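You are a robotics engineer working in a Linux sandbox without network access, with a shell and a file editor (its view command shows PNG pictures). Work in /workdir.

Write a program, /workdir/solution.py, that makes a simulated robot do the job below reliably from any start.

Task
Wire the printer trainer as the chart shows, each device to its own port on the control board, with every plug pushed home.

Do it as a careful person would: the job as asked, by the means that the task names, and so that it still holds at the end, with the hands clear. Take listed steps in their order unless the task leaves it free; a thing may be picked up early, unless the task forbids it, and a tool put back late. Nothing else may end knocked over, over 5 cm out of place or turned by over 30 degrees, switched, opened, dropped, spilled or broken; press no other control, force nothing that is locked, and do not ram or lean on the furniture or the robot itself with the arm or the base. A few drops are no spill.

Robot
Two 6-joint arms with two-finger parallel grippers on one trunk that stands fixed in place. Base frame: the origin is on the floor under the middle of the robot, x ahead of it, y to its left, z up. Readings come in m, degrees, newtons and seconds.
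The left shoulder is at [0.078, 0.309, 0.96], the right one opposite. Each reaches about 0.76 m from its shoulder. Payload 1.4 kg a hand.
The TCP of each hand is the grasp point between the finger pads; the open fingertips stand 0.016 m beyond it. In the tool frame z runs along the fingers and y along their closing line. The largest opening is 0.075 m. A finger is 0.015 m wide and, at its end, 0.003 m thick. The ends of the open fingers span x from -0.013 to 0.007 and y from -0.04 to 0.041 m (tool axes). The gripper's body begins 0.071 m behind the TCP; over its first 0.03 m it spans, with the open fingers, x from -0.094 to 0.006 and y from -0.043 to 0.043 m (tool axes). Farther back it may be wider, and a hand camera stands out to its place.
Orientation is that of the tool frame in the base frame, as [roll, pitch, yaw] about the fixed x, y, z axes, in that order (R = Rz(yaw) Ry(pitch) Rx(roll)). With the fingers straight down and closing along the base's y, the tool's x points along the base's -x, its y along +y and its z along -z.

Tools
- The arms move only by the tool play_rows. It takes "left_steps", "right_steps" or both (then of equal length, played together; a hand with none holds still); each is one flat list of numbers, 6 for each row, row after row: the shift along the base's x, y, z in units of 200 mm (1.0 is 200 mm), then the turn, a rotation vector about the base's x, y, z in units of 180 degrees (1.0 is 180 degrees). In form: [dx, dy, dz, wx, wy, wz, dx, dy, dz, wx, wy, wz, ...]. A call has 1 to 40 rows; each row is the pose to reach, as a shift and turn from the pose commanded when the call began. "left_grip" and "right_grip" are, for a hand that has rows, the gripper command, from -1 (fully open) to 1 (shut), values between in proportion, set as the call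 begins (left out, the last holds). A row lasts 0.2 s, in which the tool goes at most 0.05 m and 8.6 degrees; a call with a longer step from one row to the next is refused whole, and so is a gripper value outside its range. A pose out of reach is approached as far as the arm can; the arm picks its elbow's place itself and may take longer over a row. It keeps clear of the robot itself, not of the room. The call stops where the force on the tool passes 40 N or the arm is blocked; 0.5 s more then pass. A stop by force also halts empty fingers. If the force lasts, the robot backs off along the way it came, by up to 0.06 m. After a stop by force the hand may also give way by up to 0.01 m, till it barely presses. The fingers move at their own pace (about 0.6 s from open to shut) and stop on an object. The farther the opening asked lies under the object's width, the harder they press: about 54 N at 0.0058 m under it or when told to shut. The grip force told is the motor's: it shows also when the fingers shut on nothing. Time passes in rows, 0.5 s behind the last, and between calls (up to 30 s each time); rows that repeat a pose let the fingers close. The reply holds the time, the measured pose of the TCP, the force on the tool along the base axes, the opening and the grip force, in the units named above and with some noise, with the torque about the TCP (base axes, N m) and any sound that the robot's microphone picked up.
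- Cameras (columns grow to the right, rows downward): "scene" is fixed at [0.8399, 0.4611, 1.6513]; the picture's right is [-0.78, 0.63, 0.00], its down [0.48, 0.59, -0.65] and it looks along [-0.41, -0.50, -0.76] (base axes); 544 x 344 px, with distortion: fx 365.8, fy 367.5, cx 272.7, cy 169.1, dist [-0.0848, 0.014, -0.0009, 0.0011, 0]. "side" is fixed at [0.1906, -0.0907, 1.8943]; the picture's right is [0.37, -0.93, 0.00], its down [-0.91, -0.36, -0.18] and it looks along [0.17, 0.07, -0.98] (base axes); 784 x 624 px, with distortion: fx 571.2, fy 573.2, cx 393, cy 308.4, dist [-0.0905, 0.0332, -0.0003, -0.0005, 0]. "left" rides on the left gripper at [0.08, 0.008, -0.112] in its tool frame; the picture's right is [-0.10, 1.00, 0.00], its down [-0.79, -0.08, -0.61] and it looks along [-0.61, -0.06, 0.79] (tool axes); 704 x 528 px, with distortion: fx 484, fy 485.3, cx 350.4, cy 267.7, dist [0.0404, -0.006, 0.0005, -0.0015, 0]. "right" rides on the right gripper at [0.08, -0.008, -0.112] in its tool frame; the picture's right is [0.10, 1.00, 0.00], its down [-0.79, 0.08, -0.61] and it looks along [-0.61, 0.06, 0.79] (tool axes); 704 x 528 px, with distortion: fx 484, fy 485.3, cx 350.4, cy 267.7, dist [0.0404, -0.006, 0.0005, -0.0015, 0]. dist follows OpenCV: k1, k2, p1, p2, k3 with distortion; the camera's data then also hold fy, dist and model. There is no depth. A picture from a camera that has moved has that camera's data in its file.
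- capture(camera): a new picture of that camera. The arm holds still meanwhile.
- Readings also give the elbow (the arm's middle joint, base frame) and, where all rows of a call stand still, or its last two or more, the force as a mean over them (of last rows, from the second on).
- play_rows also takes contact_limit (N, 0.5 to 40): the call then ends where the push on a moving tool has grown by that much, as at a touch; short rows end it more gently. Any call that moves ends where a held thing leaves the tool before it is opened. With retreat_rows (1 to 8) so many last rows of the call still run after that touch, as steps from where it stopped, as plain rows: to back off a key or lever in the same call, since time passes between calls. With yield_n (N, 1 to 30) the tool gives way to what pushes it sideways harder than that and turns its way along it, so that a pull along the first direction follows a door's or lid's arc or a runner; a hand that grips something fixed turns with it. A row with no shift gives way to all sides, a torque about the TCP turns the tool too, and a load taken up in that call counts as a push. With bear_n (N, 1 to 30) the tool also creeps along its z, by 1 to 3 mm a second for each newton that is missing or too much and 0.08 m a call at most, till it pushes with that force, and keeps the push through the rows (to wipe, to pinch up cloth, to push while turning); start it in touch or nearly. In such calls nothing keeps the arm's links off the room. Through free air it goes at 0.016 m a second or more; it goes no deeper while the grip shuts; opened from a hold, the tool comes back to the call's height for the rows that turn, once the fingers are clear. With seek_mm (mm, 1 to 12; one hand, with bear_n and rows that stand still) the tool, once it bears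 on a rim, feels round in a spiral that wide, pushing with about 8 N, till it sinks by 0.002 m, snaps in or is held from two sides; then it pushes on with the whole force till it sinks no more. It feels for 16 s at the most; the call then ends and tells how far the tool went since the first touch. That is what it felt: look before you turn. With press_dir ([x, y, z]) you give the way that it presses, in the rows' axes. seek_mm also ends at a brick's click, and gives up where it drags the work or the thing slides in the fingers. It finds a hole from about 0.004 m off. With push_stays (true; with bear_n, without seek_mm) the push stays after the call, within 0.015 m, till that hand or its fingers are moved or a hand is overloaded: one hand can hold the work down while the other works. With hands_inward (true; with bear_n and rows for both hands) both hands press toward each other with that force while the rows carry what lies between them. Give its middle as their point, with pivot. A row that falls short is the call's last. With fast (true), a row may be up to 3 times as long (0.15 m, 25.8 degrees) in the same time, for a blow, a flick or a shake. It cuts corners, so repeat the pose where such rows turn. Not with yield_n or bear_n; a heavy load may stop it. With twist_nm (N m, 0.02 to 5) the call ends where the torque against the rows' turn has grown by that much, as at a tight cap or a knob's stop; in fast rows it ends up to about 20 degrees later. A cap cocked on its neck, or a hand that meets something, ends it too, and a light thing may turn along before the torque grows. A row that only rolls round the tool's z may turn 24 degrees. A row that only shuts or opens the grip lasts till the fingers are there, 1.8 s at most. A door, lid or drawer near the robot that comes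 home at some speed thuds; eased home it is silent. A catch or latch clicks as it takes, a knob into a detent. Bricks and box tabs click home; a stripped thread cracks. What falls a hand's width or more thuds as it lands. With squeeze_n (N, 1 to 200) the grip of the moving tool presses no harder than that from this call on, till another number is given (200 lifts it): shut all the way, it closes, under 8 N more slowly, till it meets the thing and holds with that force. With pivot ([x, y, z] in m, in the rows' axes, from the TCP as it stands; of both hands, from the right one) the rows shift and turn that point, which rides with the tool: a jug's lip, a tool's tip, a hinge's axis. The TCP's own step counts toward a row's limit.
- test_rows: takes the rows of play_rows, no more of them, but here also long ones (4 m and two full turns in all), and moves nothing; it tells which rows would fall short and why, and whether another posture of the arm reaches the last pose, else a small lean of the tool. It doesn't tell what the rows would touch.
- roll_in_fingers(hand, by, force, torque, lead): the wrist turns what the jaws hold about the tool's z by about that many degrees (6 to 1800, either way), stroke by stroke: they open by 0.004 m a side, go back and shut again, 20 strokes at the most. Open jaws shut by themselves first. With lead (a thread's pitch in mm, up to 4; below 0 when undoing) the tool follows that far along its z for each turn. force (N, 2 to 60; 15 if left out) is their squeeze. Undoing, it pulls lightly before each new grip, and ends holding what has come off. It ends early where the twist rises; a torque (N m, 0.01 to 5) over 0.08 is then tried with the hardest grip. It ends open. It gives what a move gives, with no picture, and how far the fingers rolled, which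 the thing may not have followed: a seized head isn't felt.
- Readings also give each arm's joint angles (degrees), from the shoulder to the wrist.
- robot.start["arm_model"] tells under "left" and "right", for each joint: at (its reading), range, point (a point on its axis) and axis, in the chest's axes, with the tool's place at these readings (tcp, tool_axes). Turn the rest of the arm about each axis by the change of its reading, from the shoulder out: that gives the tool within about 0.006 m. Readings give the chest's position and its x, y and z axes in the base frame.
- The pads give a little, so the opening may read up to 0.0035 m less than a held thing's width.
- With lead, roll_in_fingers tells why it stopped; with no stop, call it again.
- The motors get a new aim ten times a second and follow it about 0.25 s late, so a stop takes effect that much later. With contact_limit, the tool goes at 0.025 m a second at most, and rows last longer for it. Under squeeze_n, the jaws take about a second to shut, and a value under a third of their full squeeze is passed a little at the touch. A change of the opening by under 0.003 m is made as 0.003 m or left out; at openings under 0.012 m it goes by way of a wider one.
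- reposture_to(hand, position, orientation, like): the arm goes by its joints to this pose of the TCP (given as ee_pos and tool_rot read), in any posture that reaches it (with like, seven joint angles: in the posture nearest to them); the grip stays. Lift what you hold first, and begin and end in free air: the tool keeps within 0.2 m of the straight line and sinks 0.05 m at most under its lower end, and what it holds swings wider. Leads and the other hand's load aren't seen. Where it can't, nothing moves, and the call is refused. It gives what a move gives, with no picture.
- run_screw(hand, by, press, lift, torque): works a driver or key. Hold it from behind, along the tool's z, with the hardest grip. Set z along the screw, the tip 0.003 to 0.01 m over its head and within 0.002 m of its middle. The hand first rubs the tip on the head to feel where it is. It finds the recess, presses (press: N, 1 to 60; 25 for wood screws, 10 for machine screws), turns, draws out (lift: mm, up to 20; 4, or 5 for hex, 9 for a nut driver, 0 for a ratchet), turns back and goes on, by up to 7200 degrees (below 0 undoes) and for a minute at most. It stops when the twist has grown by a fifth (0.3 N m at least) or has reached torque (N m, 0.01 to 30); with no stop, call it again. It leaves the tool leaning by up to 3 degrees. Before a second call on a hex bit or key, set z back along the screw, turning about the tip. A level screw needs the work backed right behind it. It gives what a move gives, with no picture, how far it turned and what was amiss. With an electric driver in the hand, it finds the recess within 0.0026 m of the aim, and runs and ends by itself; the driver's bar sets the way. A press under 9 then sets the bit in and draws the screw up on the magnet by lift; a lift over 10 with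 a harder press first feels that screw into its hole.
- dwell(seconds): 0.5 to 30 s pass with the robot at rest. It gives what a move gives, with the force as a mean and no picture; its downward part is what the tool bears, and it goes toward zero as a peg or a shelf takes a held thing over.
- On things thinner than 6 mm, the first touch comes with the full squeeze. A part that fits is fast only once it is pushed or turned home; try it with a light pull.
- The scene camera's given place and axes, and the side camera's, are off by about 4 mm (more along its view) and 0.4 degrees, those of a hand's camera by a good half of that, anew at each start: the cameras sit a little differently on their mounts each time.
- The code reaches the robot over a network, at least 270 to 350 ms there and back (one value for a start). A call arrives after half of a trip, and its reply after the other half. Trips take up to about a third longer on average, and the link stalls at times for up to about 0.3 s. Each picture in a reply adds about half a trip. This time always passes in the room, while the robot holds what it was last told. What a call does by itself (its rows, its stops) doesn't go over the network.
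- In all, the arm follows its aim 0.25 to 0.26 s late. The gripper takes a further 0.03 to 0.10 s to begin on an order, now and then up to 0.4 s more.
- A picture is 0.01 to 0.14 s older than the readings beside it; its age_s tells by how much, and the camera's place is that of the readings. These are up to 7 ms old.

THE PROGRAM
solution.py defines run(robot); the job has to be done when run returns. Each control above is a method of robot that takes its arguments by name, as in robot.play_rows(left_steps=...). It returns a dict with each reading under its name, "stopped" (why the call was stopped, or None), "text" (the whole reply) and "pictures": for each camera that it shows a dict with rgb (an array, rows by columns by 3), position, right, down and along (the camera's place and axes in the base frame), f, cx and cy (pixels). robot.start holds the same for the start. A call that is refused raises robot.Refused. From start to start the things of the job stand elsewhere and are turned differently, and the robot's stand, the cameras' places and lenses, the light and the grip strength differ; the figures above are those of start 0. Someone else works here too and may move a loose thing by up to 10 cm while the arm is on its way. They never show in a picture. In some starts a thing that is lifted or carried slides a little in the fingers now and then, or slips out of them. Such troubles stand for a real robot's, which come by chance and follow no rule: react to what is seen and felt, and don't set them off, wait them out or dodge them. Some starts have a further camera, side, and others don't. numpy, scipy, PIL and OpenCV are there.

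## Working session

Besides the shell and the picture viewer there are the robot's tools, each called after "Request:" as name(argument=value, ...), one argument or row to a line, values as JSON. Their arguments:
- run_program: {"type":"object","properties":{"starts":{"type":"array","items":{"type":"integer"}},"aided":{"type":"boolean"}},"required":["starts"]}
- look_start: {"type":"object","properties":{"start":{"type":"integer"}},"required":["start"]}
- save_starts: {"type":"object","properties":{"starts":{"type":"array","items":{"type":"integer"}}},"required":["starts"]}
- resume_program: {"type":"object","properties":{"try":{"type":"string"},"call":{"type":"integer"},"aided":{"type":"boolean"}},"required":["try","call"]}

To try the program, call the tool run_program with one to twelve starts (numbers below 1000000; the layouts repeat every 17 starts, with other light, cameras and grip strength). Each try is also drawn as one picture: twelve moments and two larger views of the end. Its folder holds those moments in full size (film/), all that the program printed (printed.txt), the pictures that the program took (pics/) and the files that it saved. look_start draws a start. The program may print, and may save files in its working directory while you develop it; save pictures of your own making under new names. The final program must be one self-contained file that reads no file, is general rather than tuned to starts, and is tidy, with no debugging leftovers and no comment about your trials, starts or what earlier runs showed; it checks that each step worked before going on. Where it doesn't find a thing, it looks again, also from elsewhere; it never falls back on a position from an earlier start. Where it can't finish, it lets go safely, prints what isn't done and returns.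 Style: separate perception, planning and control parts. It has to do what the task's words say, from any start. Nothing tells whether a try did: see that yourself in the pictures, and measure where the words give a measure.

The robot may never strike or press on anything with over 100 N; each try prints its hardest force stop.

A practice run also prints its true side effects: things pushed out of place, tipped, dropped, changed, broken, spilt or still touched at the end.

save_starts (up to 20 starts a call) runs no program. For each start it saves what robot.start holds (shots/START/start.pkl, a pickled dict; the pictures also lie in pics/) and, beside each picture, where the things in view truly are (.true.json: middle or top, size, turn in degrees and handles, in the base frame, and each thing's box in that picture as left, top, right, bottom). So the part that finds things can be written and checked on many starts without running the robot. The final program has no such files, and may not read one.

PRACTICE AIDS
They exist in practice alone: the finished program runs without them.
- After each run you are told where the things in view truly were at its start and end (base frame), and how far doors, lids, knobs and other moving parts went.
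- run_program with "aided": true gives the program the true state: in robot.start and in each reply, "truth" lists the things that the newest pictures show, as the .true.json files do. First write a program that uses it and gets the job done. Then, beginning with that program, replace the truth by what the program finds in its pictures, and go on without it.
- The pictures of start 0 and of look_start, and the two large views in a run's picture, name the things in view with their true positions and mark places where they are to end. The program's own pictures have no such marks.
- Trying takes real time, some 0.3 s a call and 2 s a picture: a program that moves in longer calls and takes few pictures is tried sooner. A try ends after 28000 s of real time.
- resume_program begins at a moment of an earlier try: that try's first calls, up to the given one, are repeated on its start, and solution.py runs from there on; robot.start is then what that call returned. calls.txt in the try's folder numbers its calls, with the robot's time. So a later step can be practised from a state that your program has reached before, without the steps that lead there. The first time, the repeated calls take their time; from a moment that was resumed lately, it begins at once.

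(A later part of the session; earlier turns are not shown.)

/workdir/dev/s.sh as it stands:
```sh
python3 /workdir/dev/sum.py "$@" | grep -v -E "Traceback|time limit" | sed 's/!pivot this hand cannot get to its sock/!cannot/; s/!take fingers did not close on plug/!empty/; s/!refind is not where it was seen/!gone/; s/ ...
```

```bash
cd /workdir; grep -c BUG runs/040*/out.txt | tr '\n' ' '; for f in runs/040_start*/out.txt; do echo $f $(grep -c "round =" $f) $(tail -n 2 $f | tr '\n' ' '); done; cat dev/st.py; python3 dev/st.py 040_69 040_74
```

```text
runs/040_start68/out.txt:0 runs/040_start69/out.txt:0 runs/040_start70/out.txt:0 runs/040_start71/out.txt:0 runs/040_start72/out.txt:0 runs/040_start73/out.txt:0 runs/040_start74/out.txt:0 runs/040_start75/out.txt:0 runs/040_start76/out.txt:0 runs/040_start77/out.txt:0 runs/040_start78/out.txt:0 runs/040_start79/out.txt:0 runs/040_start68/out.txt 24 All plugs are home. 1308 2961.9 end, cpu 280 real 3906 mem 405
runs/040_start69/out.txt 41 All plugs are home. 2313 5401.3 end, cpu 445 real 7081 mem 456
runs/040_start70/out.txt 31 All plugs are home. 1649 3691.9 end, cpu 337 real 4578 mem 420
runs/040_start71/out.txt 29 All plugs are home. 1497 3514.1 end, cpu 386 real 4499 mem 361
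runs/040_start72/out.txt 18 All plugs are home. 1119 2458.6 end, cpu 195 real 3315 mem 359
runs/040_start73/out.txt 27 All plugs are home. 1724 3688.4 end, cpu 275 real 4866 mem 381
runs/040_start74/out.txt 28 All plugs are home. 1633 3795.7 end, cpu 340 real 4932 mem 388
runs/040_start75/out.txt 20 All plugs are home. 1147 2652.9 end, cpu 218 real 3473 mem 412
runs/040_start76/out.txt 30 All plugs are home. 1899 4362.1 end, cpu 397 real 5579 mem 367
runs/040_start77/out.txt 35 All plugs are home. 1900 4418.1 end, cpu 521 real 5830 mem 406
runs/040_start78/out.txt 20 All plugs are home. 1115 2378.2 end, cpu 207 real 3163 mem 374
runs/040_start79/out.txt 25 All plugs are home. 1486 3327.5 end, cpu 296 real 4309 mem 405
import sys; a=sys.argv[1:]; sys.argv=['x']
exec(open('/workdir/dev/rl.py').read())
# true offsets of seated plugs over time
for name in a:
    R=RunLog(name); S=Scene().sockets; print('##',name)
    for i,s in enumerate(S):
        o=[]; last=None
        for e in R.L:
            c=[(c-s.mouth-9.5*MM*UP,y,t) for _,c,y,t in R.truth(e['n'])]; c=[x for x in c if norm(x[0])<.012]
            if not c or not e['filled'][i]: continue
            d=tuple(np.round(c[0][0]*1e3).astype(int)); k=(max(abs(d[0]),abs(d[1]))>1 or d[2]>1, d[2]>2)
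            if k!=last and (k[0] or last is not None): o.append('%d:%d,%d,%d/%d'%(e['n'],*d,c[0][2]))
            last=k
        if o: print('  ',s.name,' '.join(o[:14]))
## 040_69
   port X 274:-3,-1,2/13
   port Z 1166:2,0,0/6 1194:1,0,0/6 1658:2,0,0/7 1686:1,0,0/6 1718:-2,0,0/6 1732:-1,0,0/6
   port E 953:2,1,1/9 990:1,0,1/3 1010:3,0,1/14 1749:-3,-2,3/15 2139:0,-1,0/2
   EXTRUDER 1642:0,2,0/9 1666:0,1,1/5
## 040_74
   port Z 683:2,-1,1/10
   port STOP 1345:0,2,1/9 1363:0,1,1/6
```

```bash
cd /workdir && sh dev/s.sh 040_69 040_74; grep -h "check_socket ->" runs/040_start69/out.txt runs/040_start74/out.txt | cut -c1-170
```

```text
## 040_start69
 STOP STOP chk0
39 pX+ v2 L[-71 240 6] c2 t72 Pl76>20 g20 LO145 e =pX
101 XM v2 L[-174 132 9] c6 t74 Pl77>30 g29 E! g35 E! g35 sw E! g32 sw E! g34 sw E! g36 sw E! !gauge left arm is held back lay
271 XM v2 L[-73 174 22] c10 t91 Pl97>24 g18 ef =XM
327 pY+ v2 L[-190 193 7] c6 t64 Pl62>14 g14 LO26 e =pY
386 YM v2 R[-185 22 11] c7 t71 Pl72>12 g13 e =YM
441 pZ+ v4 R[-45 -224 7] c4 t77 Pl72>27 g27 LO52 e STOP =pE
513 EXTRUDER v4 R[-186 76 9] c9 t74 Pl75>34 g35 e =EXTRUDER
570 pZ v2 R[-173 -218 6] c14 t88 CABLE lay
592 pZ v2 R[-91 -176 21] c8 t57s Pl60s>32s g33 Pl32s>28s g29 Pl28s>23s g25 Pl26s>-12s !gauge is too deep in fingers lay
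702 pZ v2 R[-24 -214 9] c14 t76 CABLE lay
724 pZ v2 R[-137 -210 6] c13 t-75 CABLE !empty
738 pZ v3 R[-143 -235 8] c15 RAKE
750 pZ v4 R[-129 -229 3] c12 t-77 CABLE !empty
766 pZ v4 R[-142 -235 8] c9 t64 P !gauge could not be gauged lay
816 pZ v2 R[-36 -174 18] c6 t74 Pl76>21 g22 LO226?W !insert a pose is out of reach lay
868 pZ v2 R[-15 -28 19] c7 t88 Pl71>19 g16 LO93? ef STOP STOP ef =pZ
964 ZM v7 L UNPLUG POP@989 LO226?W E! g21 e STOP STOP g27 P !cannot lay
1052 pZ v2 L[-109 212 10] c11 t89s P !pivot there is no wall to tip against lay
1077 pZ v2 L[-33 179 21] c9 t113s P !cannot lay
1103 pZ v2 L[-65 180 21] c9 t74s Pl77s>33s g34 LO56? e =pZ
1169 ZM v3 L[-146 -23 10] c12 t-81 CABLE lay
1191 ZM v2 L[-23 190 25] c9 t-65s lay
1217 ZM v3 L[-95 170 48] c9 t87s Pl72s>38s P g41l41s>16s g17 e =ZM
1303 pSTOP v3 L[8 242 7] c5 t77 Pl75>19 g19 LO-97 e =pSTOP
1361 END STOP v2 R[-154 -86 12] c6 t69 Pl73>18 g18 e =END STOP
1422 pFAN v3 R[58 -280 6] c4 t75 Pl75>6 g7 LO-26 E! g11 e g-1 !overtipped lay
1531 pFAN v4 R[-41 -186 25] c6 t19 g26 LO91?W E! g26 e =pFAN
1597 FAN v3 L[-147 -55 12] c9 t66 Pl78>75 Pl97>85 Pl-13?>83 Pl75>101 Pl72>40 lay
1715 FAN v2 L[-110 172 24] c7 t82 Pl84>63 Pl55>7 g7 e =FAN
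1785 pHEAT v3 L[132 279 6] c14 t121 P !cannot lay
1812 pHEAT v3 R[-171 -133 9] c4 t70 Pl74> STOP lay
1856 pHEAT v3 R[-101 -226 6] c5 t73 Pl74> STOP lay
1894 pHEAT v3 R[9 -234 7] c4 t81 Pl83>36 g38 Pl38>27 g29 LO-318?W e =pHEAT
1982 HEATER v3 R[-183 -369 7] c7 t74 Pl77>6 g5 P !cannot lay
2035 HEATER v2 R[-168 -157 10] c8 t75 !turned
2051 HEATER v2 R[-152 -144 9] c8 t78 !turned
2062 HEATER v2 R UNPLUG !empty chk13
2106 pE v0 R UNPLUG POP@2117 sw e =pE
2139 HEATER v2 R UNPLUG !empty chk13
2193 HEATER v4 R[-151 -139 10] c6 t79 Pl91s> STOP lay
2239 HEATER v3 R[-62 -213 13] c7 t28s e =HEATER chk14
All plugs are home.
2313 5401 end, cpu 445 real 7081 mem 456
## 040_start74
 chk0
36 pX+ v2 L[-67 316 7] c4 t74 Pl76>20 g20 LO184 e =pX
95 XM v2 L[-174 165 9] c6 t72 Pl73>26 g30 e =XM
154 pY+ v2 L[-159 230 7] c6 t75 Pl77>13 g12 LO22 e =pY
215 YM v2 R[-188 22 12] c8 t50 P g51l51>12 g12 e =YM
275 pZ+ v5 R[-130 -267 7] c5 t72 Pl76>24 g22 LO56 e =pE
342 EXTRUDER v2 R UNPLUG POP@357 LO165?W e =pE
376 EXTRUDER v7 R UNPLUG POP@400 g18 LO21? e =pE
426 EXTRUDER v3 R[-206 16 9] c12 t62 CABLE lay
449 EXTRUDER v2 R[-117 196 20] c6 t80 Pl70>90 Pt31>39 P g25 e =EXTRUDER
519 pZ v2 R[-47 -286 6] c5 t72 Pl77>14 g12 LO98 e =pZ
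580 ZM v4 R UNPLUG POP@600 LO231?W e e g22 sw e =pZ
683 ZM v3 L[-163 133 12] c8 t47 Pl45>19 g18 e =ZM
738 pSTOP v3 L[61 317 6] c14 t85 CABLE lay
758 pSTOP v3 L[65 316 6] c13 t-65 CABLE lay
780 pSTOP v4 L[-32 195 22] c7 t75 Pl75>35 g35 P !cannot lay
832 pSTOP v3 L[-66 178 19] c6 t72 Pt75>35 g33 Pt33>31 g32 LO-240?W e =pSTOP
912 END STOP v2 R[-69 -176 20] c5 t80s Pl83s>26s g27 e STOP =END STOP
974 pFAN v3 R[96 -298 6] c5 t74 Pl75>15 g12 LO-23 E! g14 e g15 sw e =pFAN
1085 FAN v7 R UNPLUG POP@1109 LO-266?W E! g21 e g18 sw e =pFAN
1180 FAN v3 R UNPLUG POP@1198 g18 LO-20? e =pFAN
1227 FAN v5 L[-200 -42 9] c13 t-59 CABLE POP@1252 lay chk10
1286 pFAN !choose_move no loose blue plug was fou
1312 pFAN v4 R[-23 155 19] c10 t-84s lay
1342 pFAN v3 R[-45 -40 80] c8 t72s Pl73s>24s g23 LO-282?W e STOP =pFAN STOP
1404 FAN v2 R[-83 -260 10] c10 t66s Pl72>23 g21 e =FAN
1463 pHEAT v3 L[140 222 7] c11 t75 P !cannot lay
1492 pHEAT v3 R[-112 183 19] c9 t87 Pl89>4 g4 LO-320?W e =pHEAT
1557 HEATER v5 R[-62 -213 11] c6 t79s Pl81s>21s g19 e =HEATER chk14
All plugs are home.
1633 3796 end, cpu 340 real 4932 mem 388
 101  291.2      check_socket -> port X 0.79/0.5 filled [err [-0.1 -0.   0.2] yaw 1.0 tilt 0]
 327  736.5      check_socket -> X MOTOR 0.77/0.5 filled [err [0.9 0.  0.3] yaw 2.0 tilt 2]
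 386  868.5      check_socket -> port Y 0.69/0.0 filled [err [-0.1  0.   0.2] yaw 1.0 tilt 1]
 441  982.8      check_socket -> Y MOTOR 0.83/-0.5 filled [err [-0.1  0.   0.3] yaw 179.0 tilt 0]
 513 1159.2      check_socket -> port E 0.77/1.0 0.70/0.5 filled [err [-0.1  0.   0.2] yaw 179.0 tilt 1]
 570 1285.7      check_socket -> EXTRUDER 0.86/-1.0 filled [err [-0.1  0.   0.3] yaw 180.0 tilt 0]
 964 2209.7      check_socket -> port Z 0.64/0.0 filled [err [-0.1  0.   0.2] yaw -1.0 tilt 2]
1169 2694.0      check_socket -> port Z 0.73/2.0 0.65/1.0 filled [err [-2.1  0.   0.2] yaw -1.0 tilt 6]
1303 3005.4      check_socket -> Z MOTOR 0.53/1.5 0.60/0.0 filled [err [-0.1  0.   0.3] yaw -180.0 tilt 1]
1361 3139.0      check_socket -> port STOP 0.63/0.0 filled [err [-0.1  0.   0.2] yaw 1.0 tilt 1]
1422 3269.5      check_socket -> END STOP 0.66/0.0 filled [err [-0.1  0.   0.3] yaw 179.0 tilt 1]
1597 3645.1      check_socket -> port FAN 0.68/-1.0 filled [no truth]
1785 4051.1      check_socket -> FAN 0.57/0.0 filled [no truth]
1982 4493.2      check_socket -> port HEAT 0.48/0.0 filled [no truth]
2095 4777.8    check_socket -> port E 0.52/3.0 0.49/3.0 0.42/2.0 0.42/2.0 0.37/2.0 0.37/2.0 filled PROUD [err [ 2.9  1.  -2.8] yaw 179.0 tilt 12]
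2106 4820.0    check_socket -> port HEAT 0.51/0.5 0.47/0.5 0.47/0.5 0.50/0.5 0.45/0.5 0.45/0.5 filled [no truth]
2139 4881.4      check_socket -> port E 0.51/0.0 filled [err [-0.1  1.   0.2] yaw -180.0 tilt 2]
2165 4950.1    check_socket -> port X 0.29/2.5 0.30/1.0 filled [err [ 2.9 -0.  -1.8] yaw 0.0 tilt 14]
2171 4968.8    check_socket -> port Z 0.77/1.5 0.75/1.5 0.72/1.5 0.63/0.5 filled [err [ 0.9  0.  -0.8] yaw 0.0 tilt 4]
2183 5019.0    check_socket -> EXTRUDER 0.60/1.5 0.65/1.5 0.65/1.5 0.65/1.5 0.58/1.5 0.58/1.5 filled [err [-0.1  0.  -0.7] yaw 179.0 tilt 3]
2193 5054.0    check_socket -> port HEAT 0.63/0.5 0.67/0.5 0.67/0.5 0.65/0.5 0.60/0.5 0.57/0.5 filled [no truth]
2280 5258.8      check_socket -> HEATER 0.24/-0.5 0.27/-0.5 filled [no truth]
2301 5345.8    check_socket -> Y MOTOR 0.17/-0.5 0.18/-0.5 0.11/-0.5 0.11/-0.5 0.19/-0.5 0.19/-0.5 filled [err [-0.1  0.   0.3] yaw 179.0 tilt 0]
2312 5391.8    check_socket -> EXTRUDER 0.35/1.5 0.46/1.5 0.65/1.5 0.61/1.5 0.61/1.5 0.61/1.5 filled [err [-0.1  0.  -0.7] yaw 179.0 tilt 3]
  95  268.9      check_socket -> port X 0.81/0.5 filled [err [-0.1 -0.   0.2] yaw 1.0 tilt 1]
 154  399.0      check_socket -> X MOTOR 0.91/-0.5 filled [err [-0.  -0.   0.3] yaw 1.0 tilt 1]
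 215  534.1      check_socket -> port Y 0.67/-0.5 filled [err [-0.1 -0.   0.2] yaw 1.0 tilt 0]
 275  659.4      check_socket -> Y MOTOR 0.74/-1.0 filled [err [-0.   0.   0.3] yaw -179.0 tilt 1]
 342  827.6      check_socket -> port E 0.80/0.0 filled [err [-0.1 -0.   0.2] yaw 180.0 tilt 1]
 376  904.9      check_socket -> port E 0.81/0.0 filled [err [-0.1  1.   0.2] yaw 180.0 tilt 2]
 426 1040.7      check_socket -> port E 0.87/0.0 filled [err [-0.1 -0.   0.2] yaw 180.0 tilt 1]
 519 1245.9      check_socket -> EXTRUDER 0.78/0.0 filled [err [-0.  -0.   0.3] yaw -180.0 tilt 1]
 580 1377.7      check_socket -> port Z 0.58/-0.5 filled [err [-0.1 -0.   0.2] yaw 180.0 tilt 1]
 683 1585.0      check_socket -> port Z 0.41/0.5 filled [err [-2.1  1.  -0.8] yaw -180.0 tilt 10]
 738 1706.3      check_socket -> Z MOTOR 0.86/0.5 filled [err [-0.   0.   0.3] yaw 1.0 tilt 0]
 912 2112.9      check_socket -> port STOP 0.16/0.5 0.48/0.0 filled [err [-0.1 -0.   0.2] yaw 0.0 tilt 0]
 974 2241.2      check_socket -> END STOP 0.65/0.0 filled [err [ 1.  -0.   0.3] yaw 0.0 tilt 2]
1085 2468.2      check_socket -> port FAN 0.62/0.0 filled [no truth]
1180 2659.4      check_socket -> port FAN 0.62/0.5 filled [no truth]
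1227 2762.2      check_socket -> port FAN 0.68/0.0 filled [no truth]
1276 2925.8    check_socket -> port Z 0.73/1.5 0.59/1.5 0.64/1.5 0.65/1.5 0.58/1.5 0.58/1.5 filled [err [-2.1  1.  -1.8] yaw 180.0 tilt 8]
1286 2961.3    check_socket -> port FAN -0.12/7.0 -0.19/7.0 -0.21/7.0 -0.26/7.0 -0.24/7.0 -0.24/7.0 EMPTY [no truth]
1463 3375.0      check_socket -> FAN 0.31/0.0 filled [no truth]
1557 3605.4      check_socket -> port HEAT 0.58/0.0 filled [no truth]
1620 3752.9      check_socket -> HEATER 0.60/-1.0 filled [no truth]
1629 3778.1    check_socket -> X MOTOR 0.19/1.0 0.35/-0.5 filled [err [-0.  -0.   0.3] yaw 2.0 tilt 1]
1631 3783.6    check_socket -> port FAN 0.24/2.0 0.41/-0.5 filled [no truth]
```

```bash
cd /workdir && cat dev/sk.py | head -30; python3 dev/sk.py 6 040_69 0 95 400 12 040_69 0 400 2313 6 040_74 4 670 1633 12; python3 dev/st.py 040_68 040_70 040_71 040_72 040_73 040_75 040_76 040_77 040_78 040_79
```

```text
import sys; a=sys.argv[1:]; sys.argv=['x']
exec(open('/workdir/dev/rl.py').read())
# close crops of a socket: sk.py COLS run socketindex from to count ...
ims=[]; c=int(a[0]); a=a[1:]
for name,i,lo,hi,cnt in zip(*[a[k::5] for k in range(5)]):
    R=RunLog(name); s=Scene().sockets[int(i)]; p=s.mouth+6*MM*UP; cand=[]
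    for e in R.L:
        if int(lo)<=e['n']<=int(hi):
            loc=carry(inv(e['pose']),[p])[0]
            if loc[2]>0 and abs(loc[0]/loc[2])<.62 and -.45<loc[1]/loc[2]<.3 and not(abs(loc[0]/loc[2])<.3 and loc[1]/loc[2]>0.0 and not e['hold']): cand.append((norm(loc),e['n']))
    for d,n in sorted(sorted(cand)[:int(cnt)],key=lambda x:x[1]):
        v=R.view(n); im=(255*np.clip(v.rgb/v.white*.8,0,1)**.65).astype(np.uint8); u=v.project(p[None])[0]; k=d*1400/100*0.6
        M=np.array([[k*1.3,0,150-k*1.3*u[0]],[0,k*1.3,150-k*1.3*u[1]]]); im=cv2.warpAffine(im,M,(300,300),flags=cv2.INTER_CUBIC); cv2.putText(im,'%s:%d'%(R.start,n),(3,14),0,.5,(255,255,0),1); ims.append(im)
ims+=[0*ims[0]]*(-len(ims)%c)
sheet('/workdir/pics/m1.png',[ims[i:i+c] for i in range(0,len(ims),c)])
## 040_68
## 040_70
## 040_71
   port X 99:0,-10,0/1
   X MOTOR 159:0,-10,0/1
   port Y 264:0,-10,0/2
   Y MOTOR 953:0,-10,0/2
   port Z 309:0,-10,0/1
   Z MOTOR 407:0,-10,0/1
   port E 475:0,-10,0/0
   EXTRUDER 620:0,-10,0/1
   port STOP 1016:0,-10,0/2
   END STOP 1102:0,-11,0/2
## 040_72
   X MOTOR 287:0,-2,0/7 420:0,-1,0/5
## 040_73
## 040_75
## 040_76
## 040_77
   X MOTOR 933:-1,2,2/8 1281:0,0,0/1
## 040_78
## 040_79
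```

View /workdir/pics/m1.png

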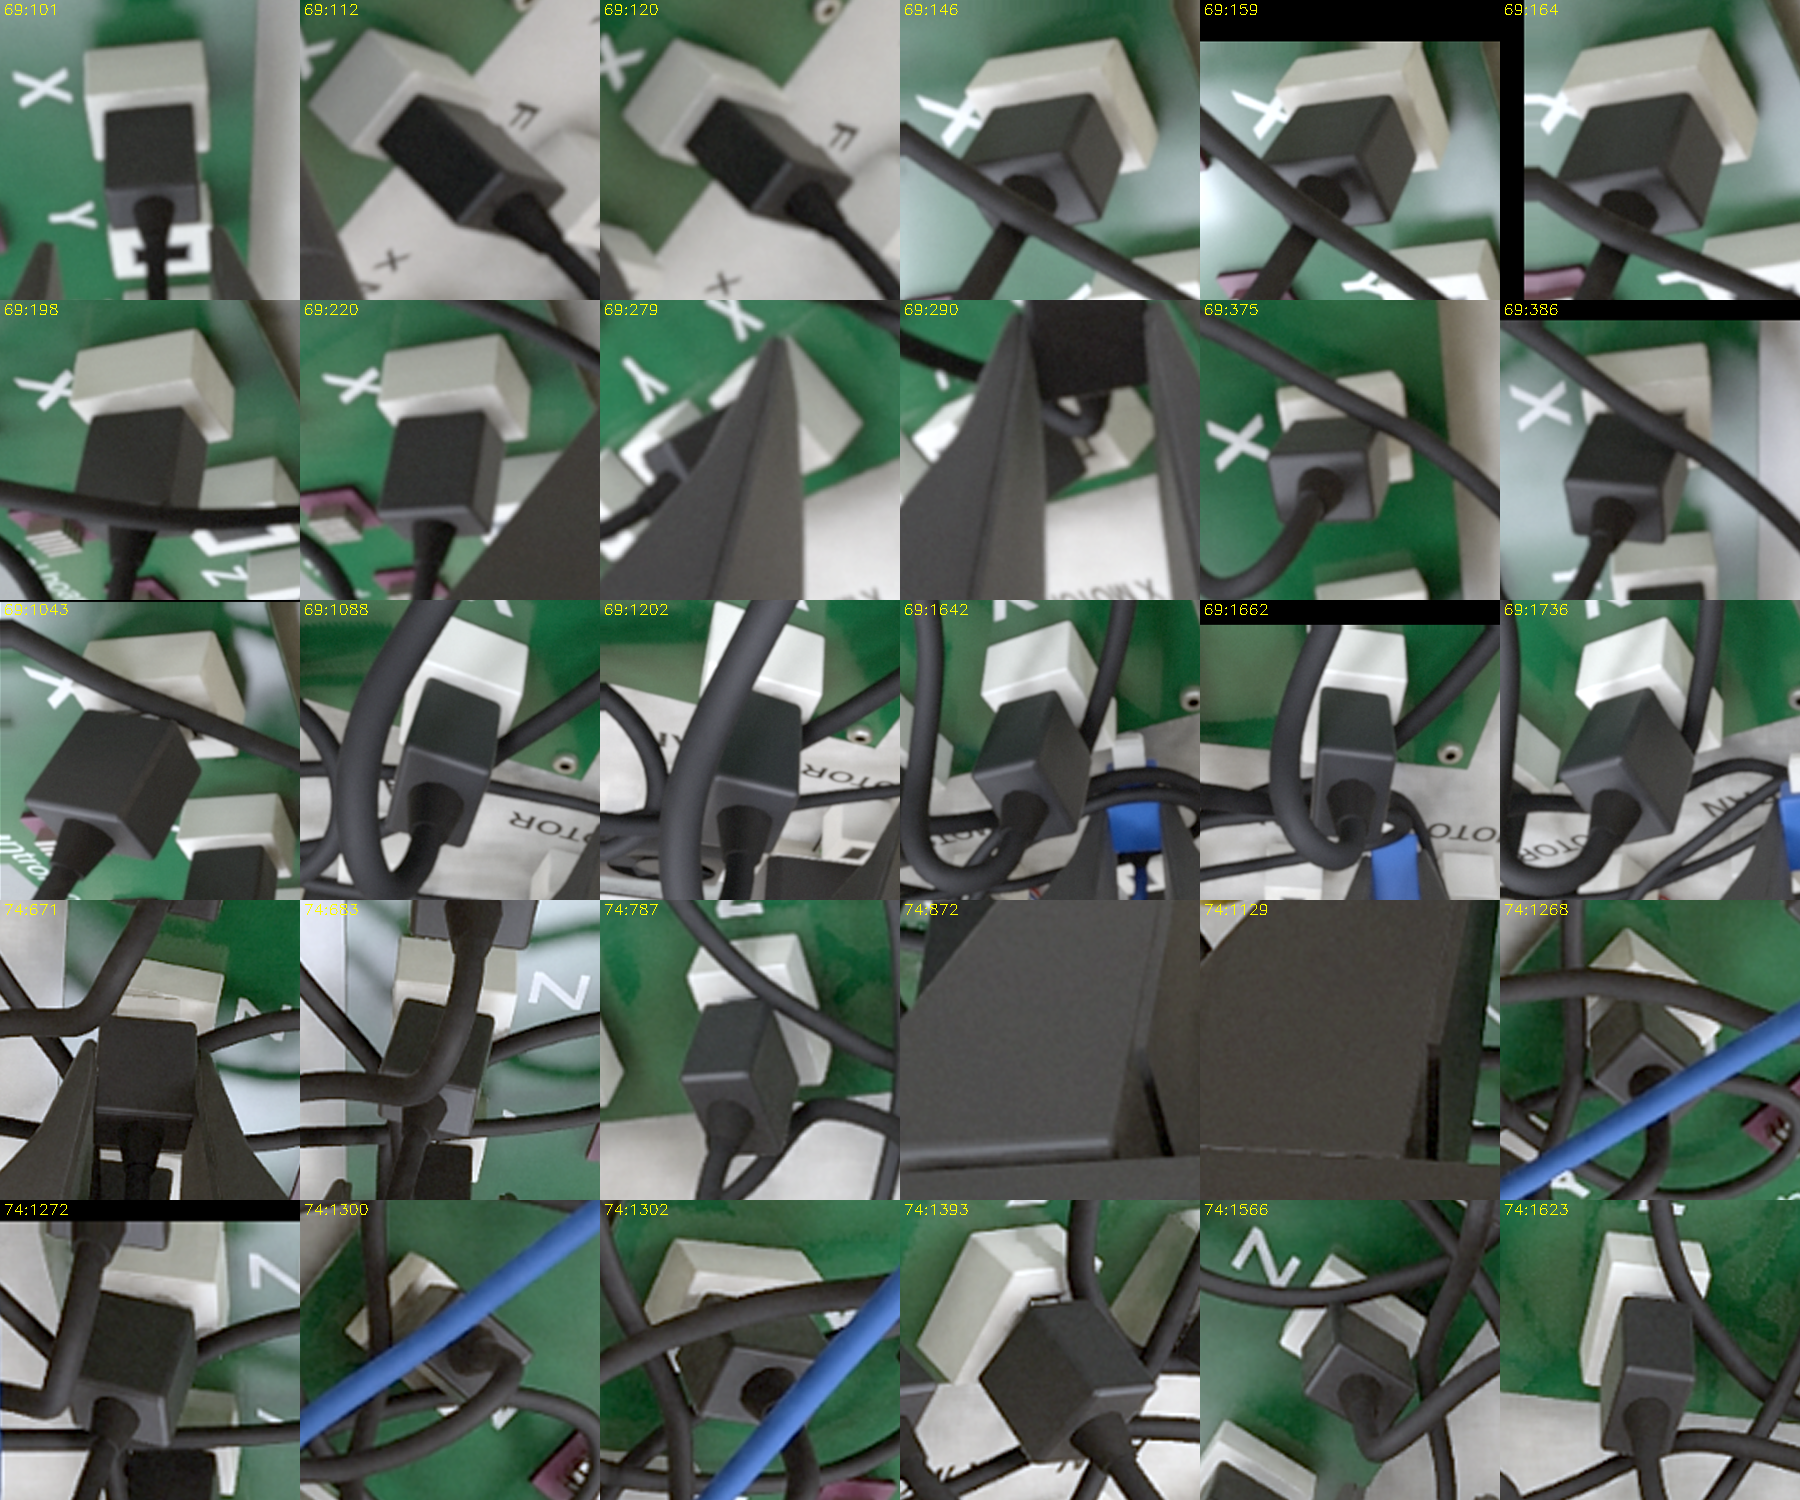

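```bash
cd /workdir && sh dev/s.sh 040_68 040_70 040_71 040_73 040_76 040_77 040_79 | grep -v -E "^[0-9]+ [A-Za-z +]+ v[0-9] [LR]\[[-0-9 ]+\] c[0-9]+ t[0-9]+s? Pl[0-9]+s?>[0-9]+s? g[0-9]+ (LO-?[0-9]+\??W? )?ef? (STOP )?=" ; cat dev/t52.py
```

```text
## 040_start68
 chk0
36 pX+ v2 L[-75 267 6] c6 t75 P !shove a pose is out of reach lay
65 pX+ v2 R[-92 179 18] c5 t94 Pl93>105 Pl104>107 Pl106?>105 Pl106>16 g16 LO-45?W e =pX
170 XM v4 R[-153 89 14] c8 t64s Pl67s>43s P !cannot lay
216 XM v2 R[-108 242 11] c8 t77 !empty
487 ZM v2 R[-166 -5 8] c9 t85 Pl86>39 P g34l37>40 P g41l41>31 g30 e =ZM
695 pSTOP v3 L[4 270 7] c10 t74 P !cannot lay
917 FAN v3 R[-152 -124 9] c8 t75 Pl78>20 g20 e STOP STOP g9 e =FAN
1026 FAN v0 R UNPLUG POP@1038 sw e =FAN
1066 pHEAT v3 L[116 259 6] c15 RAKE STOP
1078 pHEAT v3 L[156 252 6] c16 RAKE
1090 pHEAT v3 L[64 263 6] c15 RAKE
1102 pHEAT v3 L[-12 274 6] c11 t72 P !cannot lay
1132 pHEAT v3 R[-114 179 19] c7 t89 Pl88>11 g1 !overtipped STOP
All plugs are home.
1308 2962 end, cpu 280 real 3906 mem 405
## 040_start70
 chk0
36 pX+ v2 R[-108 278 7] c3 t71 Pl77>7 g6 LO62 e e g6 sw e =pX
167 XM v2 R UNPLUG POP@181 LO309?W e =pX
202 XM v3 R[-169 298 11] c9 t69 !approach keeps shifting
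236 XM v3 R[-188 267 12] c9 t61 P !gauge could not be gauged lay
286 XM v2 R UNPLUG POP@302 g19 LO20? e =pY
331 YM v3 R[-158 42 13] c8 t60s Pt92s>24s g24 e =YM
389 pX+ v2 R[-27 293 6] c5 t82 Pl85>4 g2 !overtipped lay
438 pX+ v2 R[-35 169 24] c2 t48 Pl46>30 g29 LO311?W e e =pX
516 XM v2 R[-158 287 10] c6 t73 Pl77>17 g16 e e =XM
603 pZ+ v2 R[-96 -237 7] c6 t80 Pl82>91 Pl92>7 g8 LO-57 e =pE
679 EXTRUDER v2 R UNPLUG POP@694 !sit lay chk4
710 pZ+ v3 R[-56 184 30] c3 t22 g17 LO-160?W e =pE
758 EXTRUDER v2 R[-170 -150 11] c7 t44 P g45t48>8 g8 e =EXTRUDER
821 pZ v5 R[-86 -258 7] c15 RAKE
837 pZ v2 R[-63 -266 7] c14 t91 CABLE lay
858 pZ v2 R[-71 -182 18] c4 t73 Pl74>16 g12 LO227?W E! g15 e =pZ
938 ZM v2 R[-96 214 13] c5 t63s Pt74s>45s P g45t43s>17s g17 e =ZM
1014 pSTOP v3 R[1 254 6] c13 t-84 CABLE lay
1036 pSTOP v3 R[-12 196 19] c12 t79 CABLE lay
1059 pSTOP v3 R[-79 182 21] c13 t71 CABLE lay
1143 END STOP v3 R[-112 -84 32] c7 t78 !empty
1169 END STOP v2 R[-95 -110 32] c5 t76 Pt75>-12 g33 e =END STOP
1298 FAN v2 R UNPLUG POP@1313 g20 LO-279?W e e =pFAN
1435 pHEAT v3 R[226 222 6] c16 t124 !turned
1448 pHEAT v3 R[227 222 6] c16 RAKE
1460 pHEAT v3 R[151 211 6] c12 t98 Pt92> !inspect has slipped out lay
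All plugs are home.
1649 3692 end, cpu 337 real 4578 mem 420
## 040_start71
 chk0
159 pY+ v2 R[-11 277 7] c12 t-75 CABLE lay
179 pY+ v2 R[4 220 8] c12 t104 CABLE lay
264 YM v4 R UNPLUG POP@284 g21 LO-20? e =pZ
309 ZM v2 R UNPLUG POP@323 LO230?W e =pZ
475 EXTRUDER v3 R UNPLUG POP@491 LO62? e =pE
510 EXTRUDER v7 R UNPLUG POP@536 LO-162?W e =pE
558 EXTRUDER v5 R[-167 -68 9] c5 t72 Pt73>29 g30 e =EXTRUDER
620 pY !choose_move no loose black plug was fo
718 pY v0 R UNPLUG POP@729 P g14 LO262?W sw g14 sw g52 Pl15>6 g5 LO53? sw ef =pY
812 YM v2 L[-148 107 15] c13 t-54 CABLE lay
835 YM v3 R[-67 275 14] c9 t69s Pt81s>94s Pt102s?>107s Pt106s?>97s Pt102s>41s P g28t26s>20s g21 e =YM
1016 END STOP v2 R[-137 -230 11] c6 t69s P STOP !inspect has slipped out lay
1166 FAN v2 R[-194 -2 9] c7 t60s Pt67>20 g20 e =FAN
1219 pHEAT v3 L[115 292 7] c12 t61 P !cannot lay
1311 HEATER v3 R UNPLUG POP@1328 LO-64? e =pHEAT
1348 HEATER v2 R UNPLUG POP@1362 LO-311?W e =pHEAT
1382 HEATER v4 R[56 -251 10] c10 t-93 lay
1412 HEATER v2 R[-134 -183 20] c7 t98 !gone
All plugs are home.
1497 3514 end, cpu 386 real 4499 mem 361
## 040_start73
 chk0
97 XM v2 R[-179 71 13] c8 t57 Pl54>63 P !shove a pose is out of reach lay
198 pY+ v2 L[-162 303 7] c7 t73 Pl75>51 P g52l52>34 g34 Pl33>34 g34 Pl34>24 g21 LO110 ef STOP STOP P !cannot lay
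334 pY+ v3 L[-77 178 24] c8 t-87s lay
360 pY+ v2 L[-105 172 21] c8 t62s Pl67s>55s P g60l61s>38s P !cannot lay
425 pY+ v2 R[-112 270 7] c6 t79 Pl78>60 P g58l60>54 P g42l38>8 g10 LO-91W e =pY
527 YM v6 R[-152 71 12] c7 t30s g33 e =YM
756 ZM v2 R[-186 110 11] c8 t73 P !cannot lay
783 ZM v2 R[-124 263 8] c8 t61 Pl61>45 g45 Pl48>46 g46 P !cannot lay
846 ZM v2 R[-121 170 18] c8 t89 P !cannot lay
873 ZM v3 R[-152 234 8] c8 t72 Pl75>53 P g54l55>46 g47 P !sit lay
943 ZM v3 L[-108 213 14] c6 t29 g31 e =ZM
989 pSTOP v3 L[8 220 6] c10 t-75 lay
1083 END STOP v3 R[-147 -88 12] c7 t75s Pl74s>43s P g43l44s> STOP lay
1263 FAN v6 R[-216 -29 7] c8 t64 Pl84>90 Pl89>25 g23 e =FAN
1346 pHEAT v3 L[70 316 6] c13 t-103 lay
1374 pHEAT v3 R[-135 180 19] c10 t89 Pl91>15 g13 LO-309?W E! g12 e =pHEAT
1460 HEATER v2 R[-90 -212 10] c8 t90s Pl81?>82 Pl95>112 P !cannot lay
1509 HEATER v2 R[10 -237 12] c7 t85 Pl85>41 P g39l40>32 g32 Pl32>25 g25 P !cannot lay
1598 HEATER v2 R[-114 -225 8] c8 t70s Pl77>13 g9 g10 g11 Pl104?>100 Pl105?>86 Pl86>13 g9 e =HEATER chk14
All plugs are home.
1724 3688 end, cpu 275 real 4866 mem 381
## 040_start76
 chk0
95 XM v7 R UNPLUG POP@119 LO-42?W e =pX
140 XM v3 R UNPLUG POP@156 g20 LO19? e e g21 sw e sw e g21 sw e sw e =pY
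359 YM v7 R UNPLUG POP@384 lay
455 XM v2 R[-192 77 11] c8 t76s Pt77s>21s g20 e STOP =XM
512 pY+ v2 R[-91 176 21] c8 t-73s lay
536 pY+ v2 R[-65 191 22] c7 t83s Pt80s>42s P g41t39s>30s g35 Pt34s>32s g32 Pt29s>15s g18 LO-166?W e =pE
658 EXTRUDER v2 R[-160 -112 10] c6 t51 Pt52>19 g19 e =EXTRUDER
772 ZM v4 L[-212 87 8] c7 t53 P g50l49>20 !gauge there is no bare spot to gauge o lay
824 ZM v2 L[-122 182 20] c9 t-94 lay
850 ZM v7 R UNPLUG POP@876 LO230?W e =pZ
896 ZM v7 R UNPLUG POP@922 LO103? e =pZ
941 ZM v2 R[-141 116 30] c5 t23s g10 e =ZM
1099 pSTOP v3 R[-12 246 6] c7 t93 Pl92>6 g6 LO-86 e e g-12 !overtipped lay
1207 pSTOP v3 R[-49 -166 23] c9 t-73s lay
1233 pSTOP v3 R[-101 -174 26] c4 t74s Pl59>32 g34 LO-245?W e e =pSTOP
1313 END STOP v3 R[7 -174 19] c9 t-80 CABLE lay
1393 pFAN v3 R[85 -285 6] c7 t84 Pl84>28 g28 LO-144 e e g30 sw e =pFAN
1516 FAN v2 R[-153 -116 10] c9 t80 STOP
1605 pHEAT v3 R[175 210 6] c13 t123 Pt104> STOP lay
1654 pHEAT v4 R[92 94 33] c5 t61 Pt73>28 g26 LO-305?W e =pHEAT
1719 HEATER v2 R[-71 -334 10] c8 t79s P !sit lay
1749 HEATER v2 R[-96 -273 10] c5 t52s Pl49s>45s P g47l46s>46s P g47l47s>36s g36 P !cannot lay
All plugs are home.
1899 4362 end, cpu 397 real 5579 mem 367
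## 040_start77
 chk0
227 EXTRUDER v2 R[-150 -66 17] c9 t51 !empty
245 EXTRUDER v2 R[-154 -80 14] c7 t58 Pt64>21 g18 e =EXTRUDER
372 ZM v2 R[-177 -14 8] c6 t72 P !pivot right arm is held back lay
402 ZM v5 L[-5 159 26] c9 t98s !empty
428 ZM v2 R[-5 152 21] c7 t87s P !cannot lay
456 ZM v3 R[-15 184 26] c8 t120s P !cannot lay
484 ZM v2 R[6 142 31] c5 t85s Pt86s> STOP lay
531 ZM v4 R[52 130 33] c6 t74s !gone
550 ZM v4 R UNPLUG POP@569 LO231?W e =pZ
590 ZM v2 R[-115 171 26] c5 t73s Pt67s>41s P g42t43s> STOP lay
645 ZM v3 R[54 88 34] c6 t36s !empty
670 ZM v3 R[33 87 27] c8 t96s POP@699 g21 g16 e =ZM chk5
748 XM v7 R UNPLUG POP@772 POP, POP@774 LO311?W e =pX chk3
823 XM v4 R[-138 321 10] c7 t91 Pl90>41 P g41l41>28 g28 e =XM
909 pY+ v2 R[-73 140 30] c12 t69 CABLE lay
930 pY+ v2 R[-72 168 22] c9 t97s Pt96s>9s g9 POP@976 LO223?W e =pZ chk4
1011 ZM v7 R UNPLUG POP@1036 LO-16? e =pZ
1059 ZM v4 R[-170 4 14] c8 t30s Pt66s>56s P g52t55s>28s g28 E! g28 e STOP =ZM
1177 XM v7 R UNPLUG POP@1201 LO313?W e =pX
1224 XM v2 R[-59 150 36] c6 t63s Pt66s>28s g27 e =XM
1344 YM v2 R[-170 32 8] c6 t75 Pl74>60 P g48l50>34 g34 e =YM
1420 pSTOP v3 R[49 251 7] c7 t81 Pl83>12 g2 !overtipped lay
1588 pFAN v3 R[180 -238 6] c10 t114 P !cannot lay
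1738 pHEAT v3 R[92 219 7] c9 t72s P !sit lay
All plugs are home.
1900 4418 end, cpu 521 real 5830 mem 406
## 040_start79
 chk0
100 XM v2 R[-185 90 11] c8 t74 Pl74>52 P g52l52>-0 g-0 !overtipped lay
173 XM v2 R[-91 196 26] c5 t25 !turned
185 XM v2 R[-78 264 10] c9 t65s POP@214 !approach keeps shifting chk0
293 XM v2 R[-37 108 61] c3 t13 !gone
436 YM v3 R[-182 -8 11] c6 t53 Pt52>27 g54 Pt27>27 g24 e e g25 sw e =YM
749 ZM v2 R[-187 109 10] c7 t70 Pl74>27 g25 P !cannot lay
853 pSTOP v3 L[1 246 6] c10 t-83 lay
879 pSTOP v3 R[-92 177 19] c6 t87s Pl89>12 g11 LO-232?W e e =pSTOP
967 END STOP v5 R[-72 -167 22] c6 t78 Pl77>21 g20 e e =END STOP
1050 pFAN v3 R[179 -216 6] c9 t76 Pl76> STOP lay
1092 pFAN v3 R[57 -219 7] c12 t87 CABLE lay
1115 pFAN v3 R[-29 -181 19] c3 t78s Pl77>19 g18 LO-274?W e e g13 sw e =pFAN
1291 pHEAT v3 L[82 250 6] c11 t-74 lay
1382 HEATER v2 R[-149 59 12] c9 t77s Pl71> STOP lay
All plugs are home.
1486 3328 end, cpu 296 real 4309 mem 405
import re,glob,sys
from collections import Counter
first=Counter(); 
for f in sorted(glob.glob('runs/%s_start*/out.txt'%sys.argv[1])):
    for l in open(f):
        if 'check_socket ->' not in l: continue
        v=re.findall(r'(-?\d\.\d\d)/(-?\d\.\d)',l); m=re.search(r'err \[ *(\S+) +(\S+) +([^\s\]]+)',l)
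        if 'EMPTY' in l: continue
        t=round(-float(m[3])+.25) if m else None
        rel=l.index('check_socket')>16
        if rel: first[(t,float(v[0][1]))]+=1
        if max(float(x[1]) for x in v)>1.2 or (t or 0)>0: print(f[9:-8],l[:5],'rel' if rel else 'all',l.split('->')[1].split(v[0][0])[0],' '.join('%s/%s'%x for x in v),'TRUE',t)
print(sorted(first.items(),key=lambda x:(str(x[0][0]),x[0][1])))
```

```bash
cd /workdir && cat dev/rl.py | head -60; sed -n 1,128p src/c_plugs.py
```

```text
exec(open('/workdir/dev/load.py').read())
import json,os
from PIL import Image
class RunLog:
    def __init__(s,name):
        s.dir=glob.glob('/workdir/runs/'+name.replace('_','_start'))[0]; s.L=pickle.load(open(s.dir+'/log.pkl','rb')); s.start=int(name.split('_')[1])
        F=sorted([f for f in glob.glob(s.dir+'/pics/*.png') if not os.path.basename(f).startswith('000')],key=lambda f:int(os.path.basename(f).split('_')[0]))
        s.idx={e['n']:i for i,e in enumerate(s.L)}
        caps=[int(l.split()[0]) for l in open(s.dir+'/calls.txt') if 'capture' in l]; s.F=dict(zip(caps[::-1],F[::-1]))
    def entry(s,n): return s.L[s.idx[n]]
    def scene(s,n):
        e=s.entry(n); sc=Scene(); sc.chart=e['chart']; sc.loose=[Plug(*p) for p in e['loose']]
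        for k,f in zip(sc.sockets,e['filled']): k.filled=f
        return sc
    def view(s,n):
        e=s.entry(n); f=s.F[n]; d=json.load(open(f[:-3]+'json')); d['rgb']=np.array(Image.open(f).convert('RGB')); v=View(d); v.raw=v.pose
        v.pose,v.tool,v.white,v.registered=e['pose'],e['tool'],e['white'],e['registered']; v.mask_hand(e['mount'],e['gap']); return v
    def sight(s,n): v=s.view(n); return Evidence(v,v.white,s.scene(n))
    def hold(s,n): h=s.entry(n)['hold']; return h and Hold(*h)
    def truth(s,n):
        B=np.r_[CENTRES[s.start%17],.74]; return [(t['name'],np.array(t['centre'])-B,t['yaw'],t['tilt']) for t in s.entry(n)['truth'] or [] if 'plug' in t['name']]
def picture(R,n,k=1,plugs=()):
    v=R.view(n); im=(255*np.clip(v.rgb/v.white*.8,0,1)**.75).astype(np.uint8)[:440].copy(); draw(v,plugs,im); im=cv2.resize(im,None,fx=k,fy=k,interpolation=cv2.INTER_AREA); cv2.putText(im,'%s:%d'%(R.start,n),(3,14),0,.5,(255,255,0),1); return im
if __name__=='__main__' and sys.argv[0].endswith('rl.py'):
    cols,k=int(sys.argv[1]),float(sys.argv[2]); ims=[]
    for a in sys.argv[3:]:
        if '_' in a: R=RunLog(a)
        else: ims.append(picture(R,min((n for n in R.idx if n in R.F),key=lambda n:abs(n-int(a))),k))
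    sheet('/workdir/pics/m1.png',[ims[i:i+cols] for i in range(0,len(ims),cols)])


# ---------------------------------------------------------------------------------------- colours

def plate_white(view):
    """Colour of the blank plate in this picture; None if too little of it shows."""
    blank = np.r_[grid(np.arange(-120, 0, 10), [-185, -170, -160, 160, 190], [12]),
                  grid([-24, -14], np.arange(-190, 191, 10), [12])] * MM
    pixels = view.project(blank)
    pixels = pixels[sample(view.clear, pixels) > 0.99]
    if len(pixels) < 12:
        return None
    colours = sample(view.rgb.astype(np.float32), pixels)
    return np.median(colours[colours[:, 0] >= np.median(colours[:, 0])], 0)


def colour_maps(view, white):
    """How far each pixel has the colour of each lead, or of a plug's nose (packed)."""
    rgb = blurred(view.rgb, 0.7) / white.astype(np.float32)
    value = rgb.max(-1)
    around = cv2.blur(cv2.morphologyEx(value, cv2.MORPH_CLOSE, np.ones((61, 61), np.uint8)), (15, 15))
    red, green, blue = np.moveaxis(np.log(blurred(rgb, 0.6) + 0.03), -1, 0)
    tint = np.maximum(np.maximum(abs(red - green), abs(green - blue)), abs(red - blue))
    maps = {'black': ramp(value / np.clip(around, 0.42, 0.72), 0.75, 0.45) * ramp(tint, 0.5, 0.25),
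            'red': ramp(red - green, 0.25, 0.8) * ramp(blue - green, 0.35, 0.2) * ramp(green - blue, 0.7, 0.4),
            'yellow': ramp(green - blue, 0.3, 1.0) * ramp(red - green, 0.6, 0.4) * ramp(red - green, -0.2, -0.05),
            'blue': ramp(blue - red, 0.25, 0.8) * ramp(blue - green, 0.05, 0.25)}
    ground = cv2.medianBlur(np.clip(value[::2, ::2] * 128, 0, 255).astype(np.uint8), 41) / np.float32(128)
    ground = np.clip(cv2.resize(ground, value.shape[::-1]), 0.45, 0.8)
    maps['nose'] = (0.5 * ramp(value / ground, 0.6, 0.9) + 0.5 * ramp(value / ground, 1.0, 1.3)) * ramp(tint, 0.5, 0.3)
    return {kind: packed(share) for kind, share in maps.items()}


class Evidence:
    """What a picture says for and against leads (-1 to 1), given the things that hide or resemble them."""

    def __init__(self, view, white, scene):
        self.view, self.white, self.eye = view, white, view.pose[:3, 3]
        self.colours = colour_maps(view, white)
        shading = blurred(view.rgb, 0.7) / white.astype(np.float32)
        self.shading, self.shade = packed(shading / 1.5), packed(np.sqrt(blurred(shading.max(-1), 1.2)) / 1.5)
        self.cover = packed(np.ones(view.clear.shape))  # distance of the nearest standing thing
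        beyond, on_plate = self.grounds(scene)
        self.alike = {colour: beyond.copy() for colour in COLOURS} | {'nose': beyond | on_plate}
        for solid, colour in scene.solids()[2:]:
            depths = (solid - self.eye) @ view.pose[:3, 2]
            if depths.min() > 0.01:
                mask = view.outline([solid], margin=3)
                self.cover[mask] = np.minimum(self.cover[mask], packed(depths.mean()))
                self.alike[colour or 'nose'] |= mask
        self.layers = {}

    @cached_property
    def unbiased(self):
        """The same picture, read as if no socket held a plug."""
        return Evidence(self.view, self.white, Scene())

    def grounds(self, scene):
        """Masks of the pixels that show the chart or something off the table, and of those on the plate."""
        rows, columns = np.mgrid[2:self.cover.shape[0]:4, 2:self.cover.shape[1]:4]
        pixels = np.c_[columns.ravel(), rows.ravel()]

        def on(box, margin=0.0):
            return within(self.view.at_height(pixels, box[1, 2]), box, margin)

        beyond = ~on(TABLE, 3 * MM)
        if scene.chart is not None:
            eye, rays = carry(inv(scene.chart), [self.eye])[0], self.view.rays(pixels) @ scene.chart[:3, :3]
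            reach = -eye[0] / rays[:, 0]
            hits = eye[1:] + reach[:, None] * rays[:, 1:] - [0, CHART_SIZE[1] / 2]
            beyond |= (reach > 0) & (abs(hits) < CHART_SIZE / 2 + 5 * MM).all(1)
        return [cv2.resize(mask.reshape(rows.shape).astype(np.uint8), self.cover.shape[::-1]) > 0
                for mask in (beyond, on(PLATE) & ~on(BOARD))]

    def without(self, plugs):
        """The evidence that is left when these plugs are accounted for."""
        rest = copy.copy(self)
        solids = [np.r_[plug.solid(), carry(plug.frame, corners(*BOOT_BOX))] for plug in plugs if self.shows(plug.middle())]
        taken = self.view.outline(solids, margin=2)
        rest.alike, rest.layers = {colour: mask | taken for colour, mask in self.alike.items()}, {}
        return rest

    def votes(self, colour):
        return np.minimum(self.colours[colour] / np.float32(127) - 1, 1 - np.float32(0.85) * self.alike[colour]) * self.view.clear

    def clutter(self):
        """Where any lead shows, with a rim round it."""
        if 'clutter' not in self.layers:
            votes = np.max([self.votes(colour) for colour in COLOURS], 0)
            self.layers['clutter'] = cv2.dilate(packed(ramp(votes, 0.2, 0.8)), np.ones((7, 7), np.uint8))
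        return self.layers['clutter']

    def steps(self, colour):
        """The shading, with how far an edge at each pixel counts for a plug of the colour."""
        if ('steps', colour) not in self.layers:
            self.layers['steps', colour] = np.dstack([self.shading, packed(self.view.clear * (1 - 0.6 * self.alike[colour]))])
        return self.layers['steps', colour]

    def read(self, colour, local):
        """Votes for the colour, a nose and a boot at points of the camera's frame; none is against a hidden point."""
        if colour not in self.layers:
            votes = blurred(np.dstack([self.votes(kind) for kind in (colour, 'nose', 'black')]), 2)
            self.layers[colour] = np.dstack([packed(votes / 2 + 0.5), self.cover])
        values = sample(self.layers[colour], self.view.pixels(local), 0.5)
        return np.maximum(2 * values[..., :-1] - 1, np.where(local[..., 2:] > values[..., -1:], 0, -1))

    def local(self, points):
        return (points - self.eye) @ self.view.pose[:3, :3]

    def shows(self, points):
        return sample(self.view.clear, self.view.project(points)) > 0.5


def climb(score, spread, rounds=10, count=160, start=None):
    """The step that scores best, found by drawing ever closer round the best of random steps."""
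    generator = np.random.default_rng(0)
    best = middle = np.zeros(len(spread)) if start is None else start
    scatter = np.diag(np.square(spread))
    for _ in range(rounds):
        steps = np.r_[[best, middle], generator.multivariate_normal(middle, scatter, count, method='cholesky')]
        scores = score(steps)
        elite = steps[np.argsort(-scores)[:count // 8]]
        scatter = 0.25 * scatter + 0.75 * (elite - middle).T @ (elite - middle) / len(elite)
        best, middle = elite[0], elite.mean(0)
    return best, scores.max()


# ---------------------------------------------------------------------------------------- chart
```

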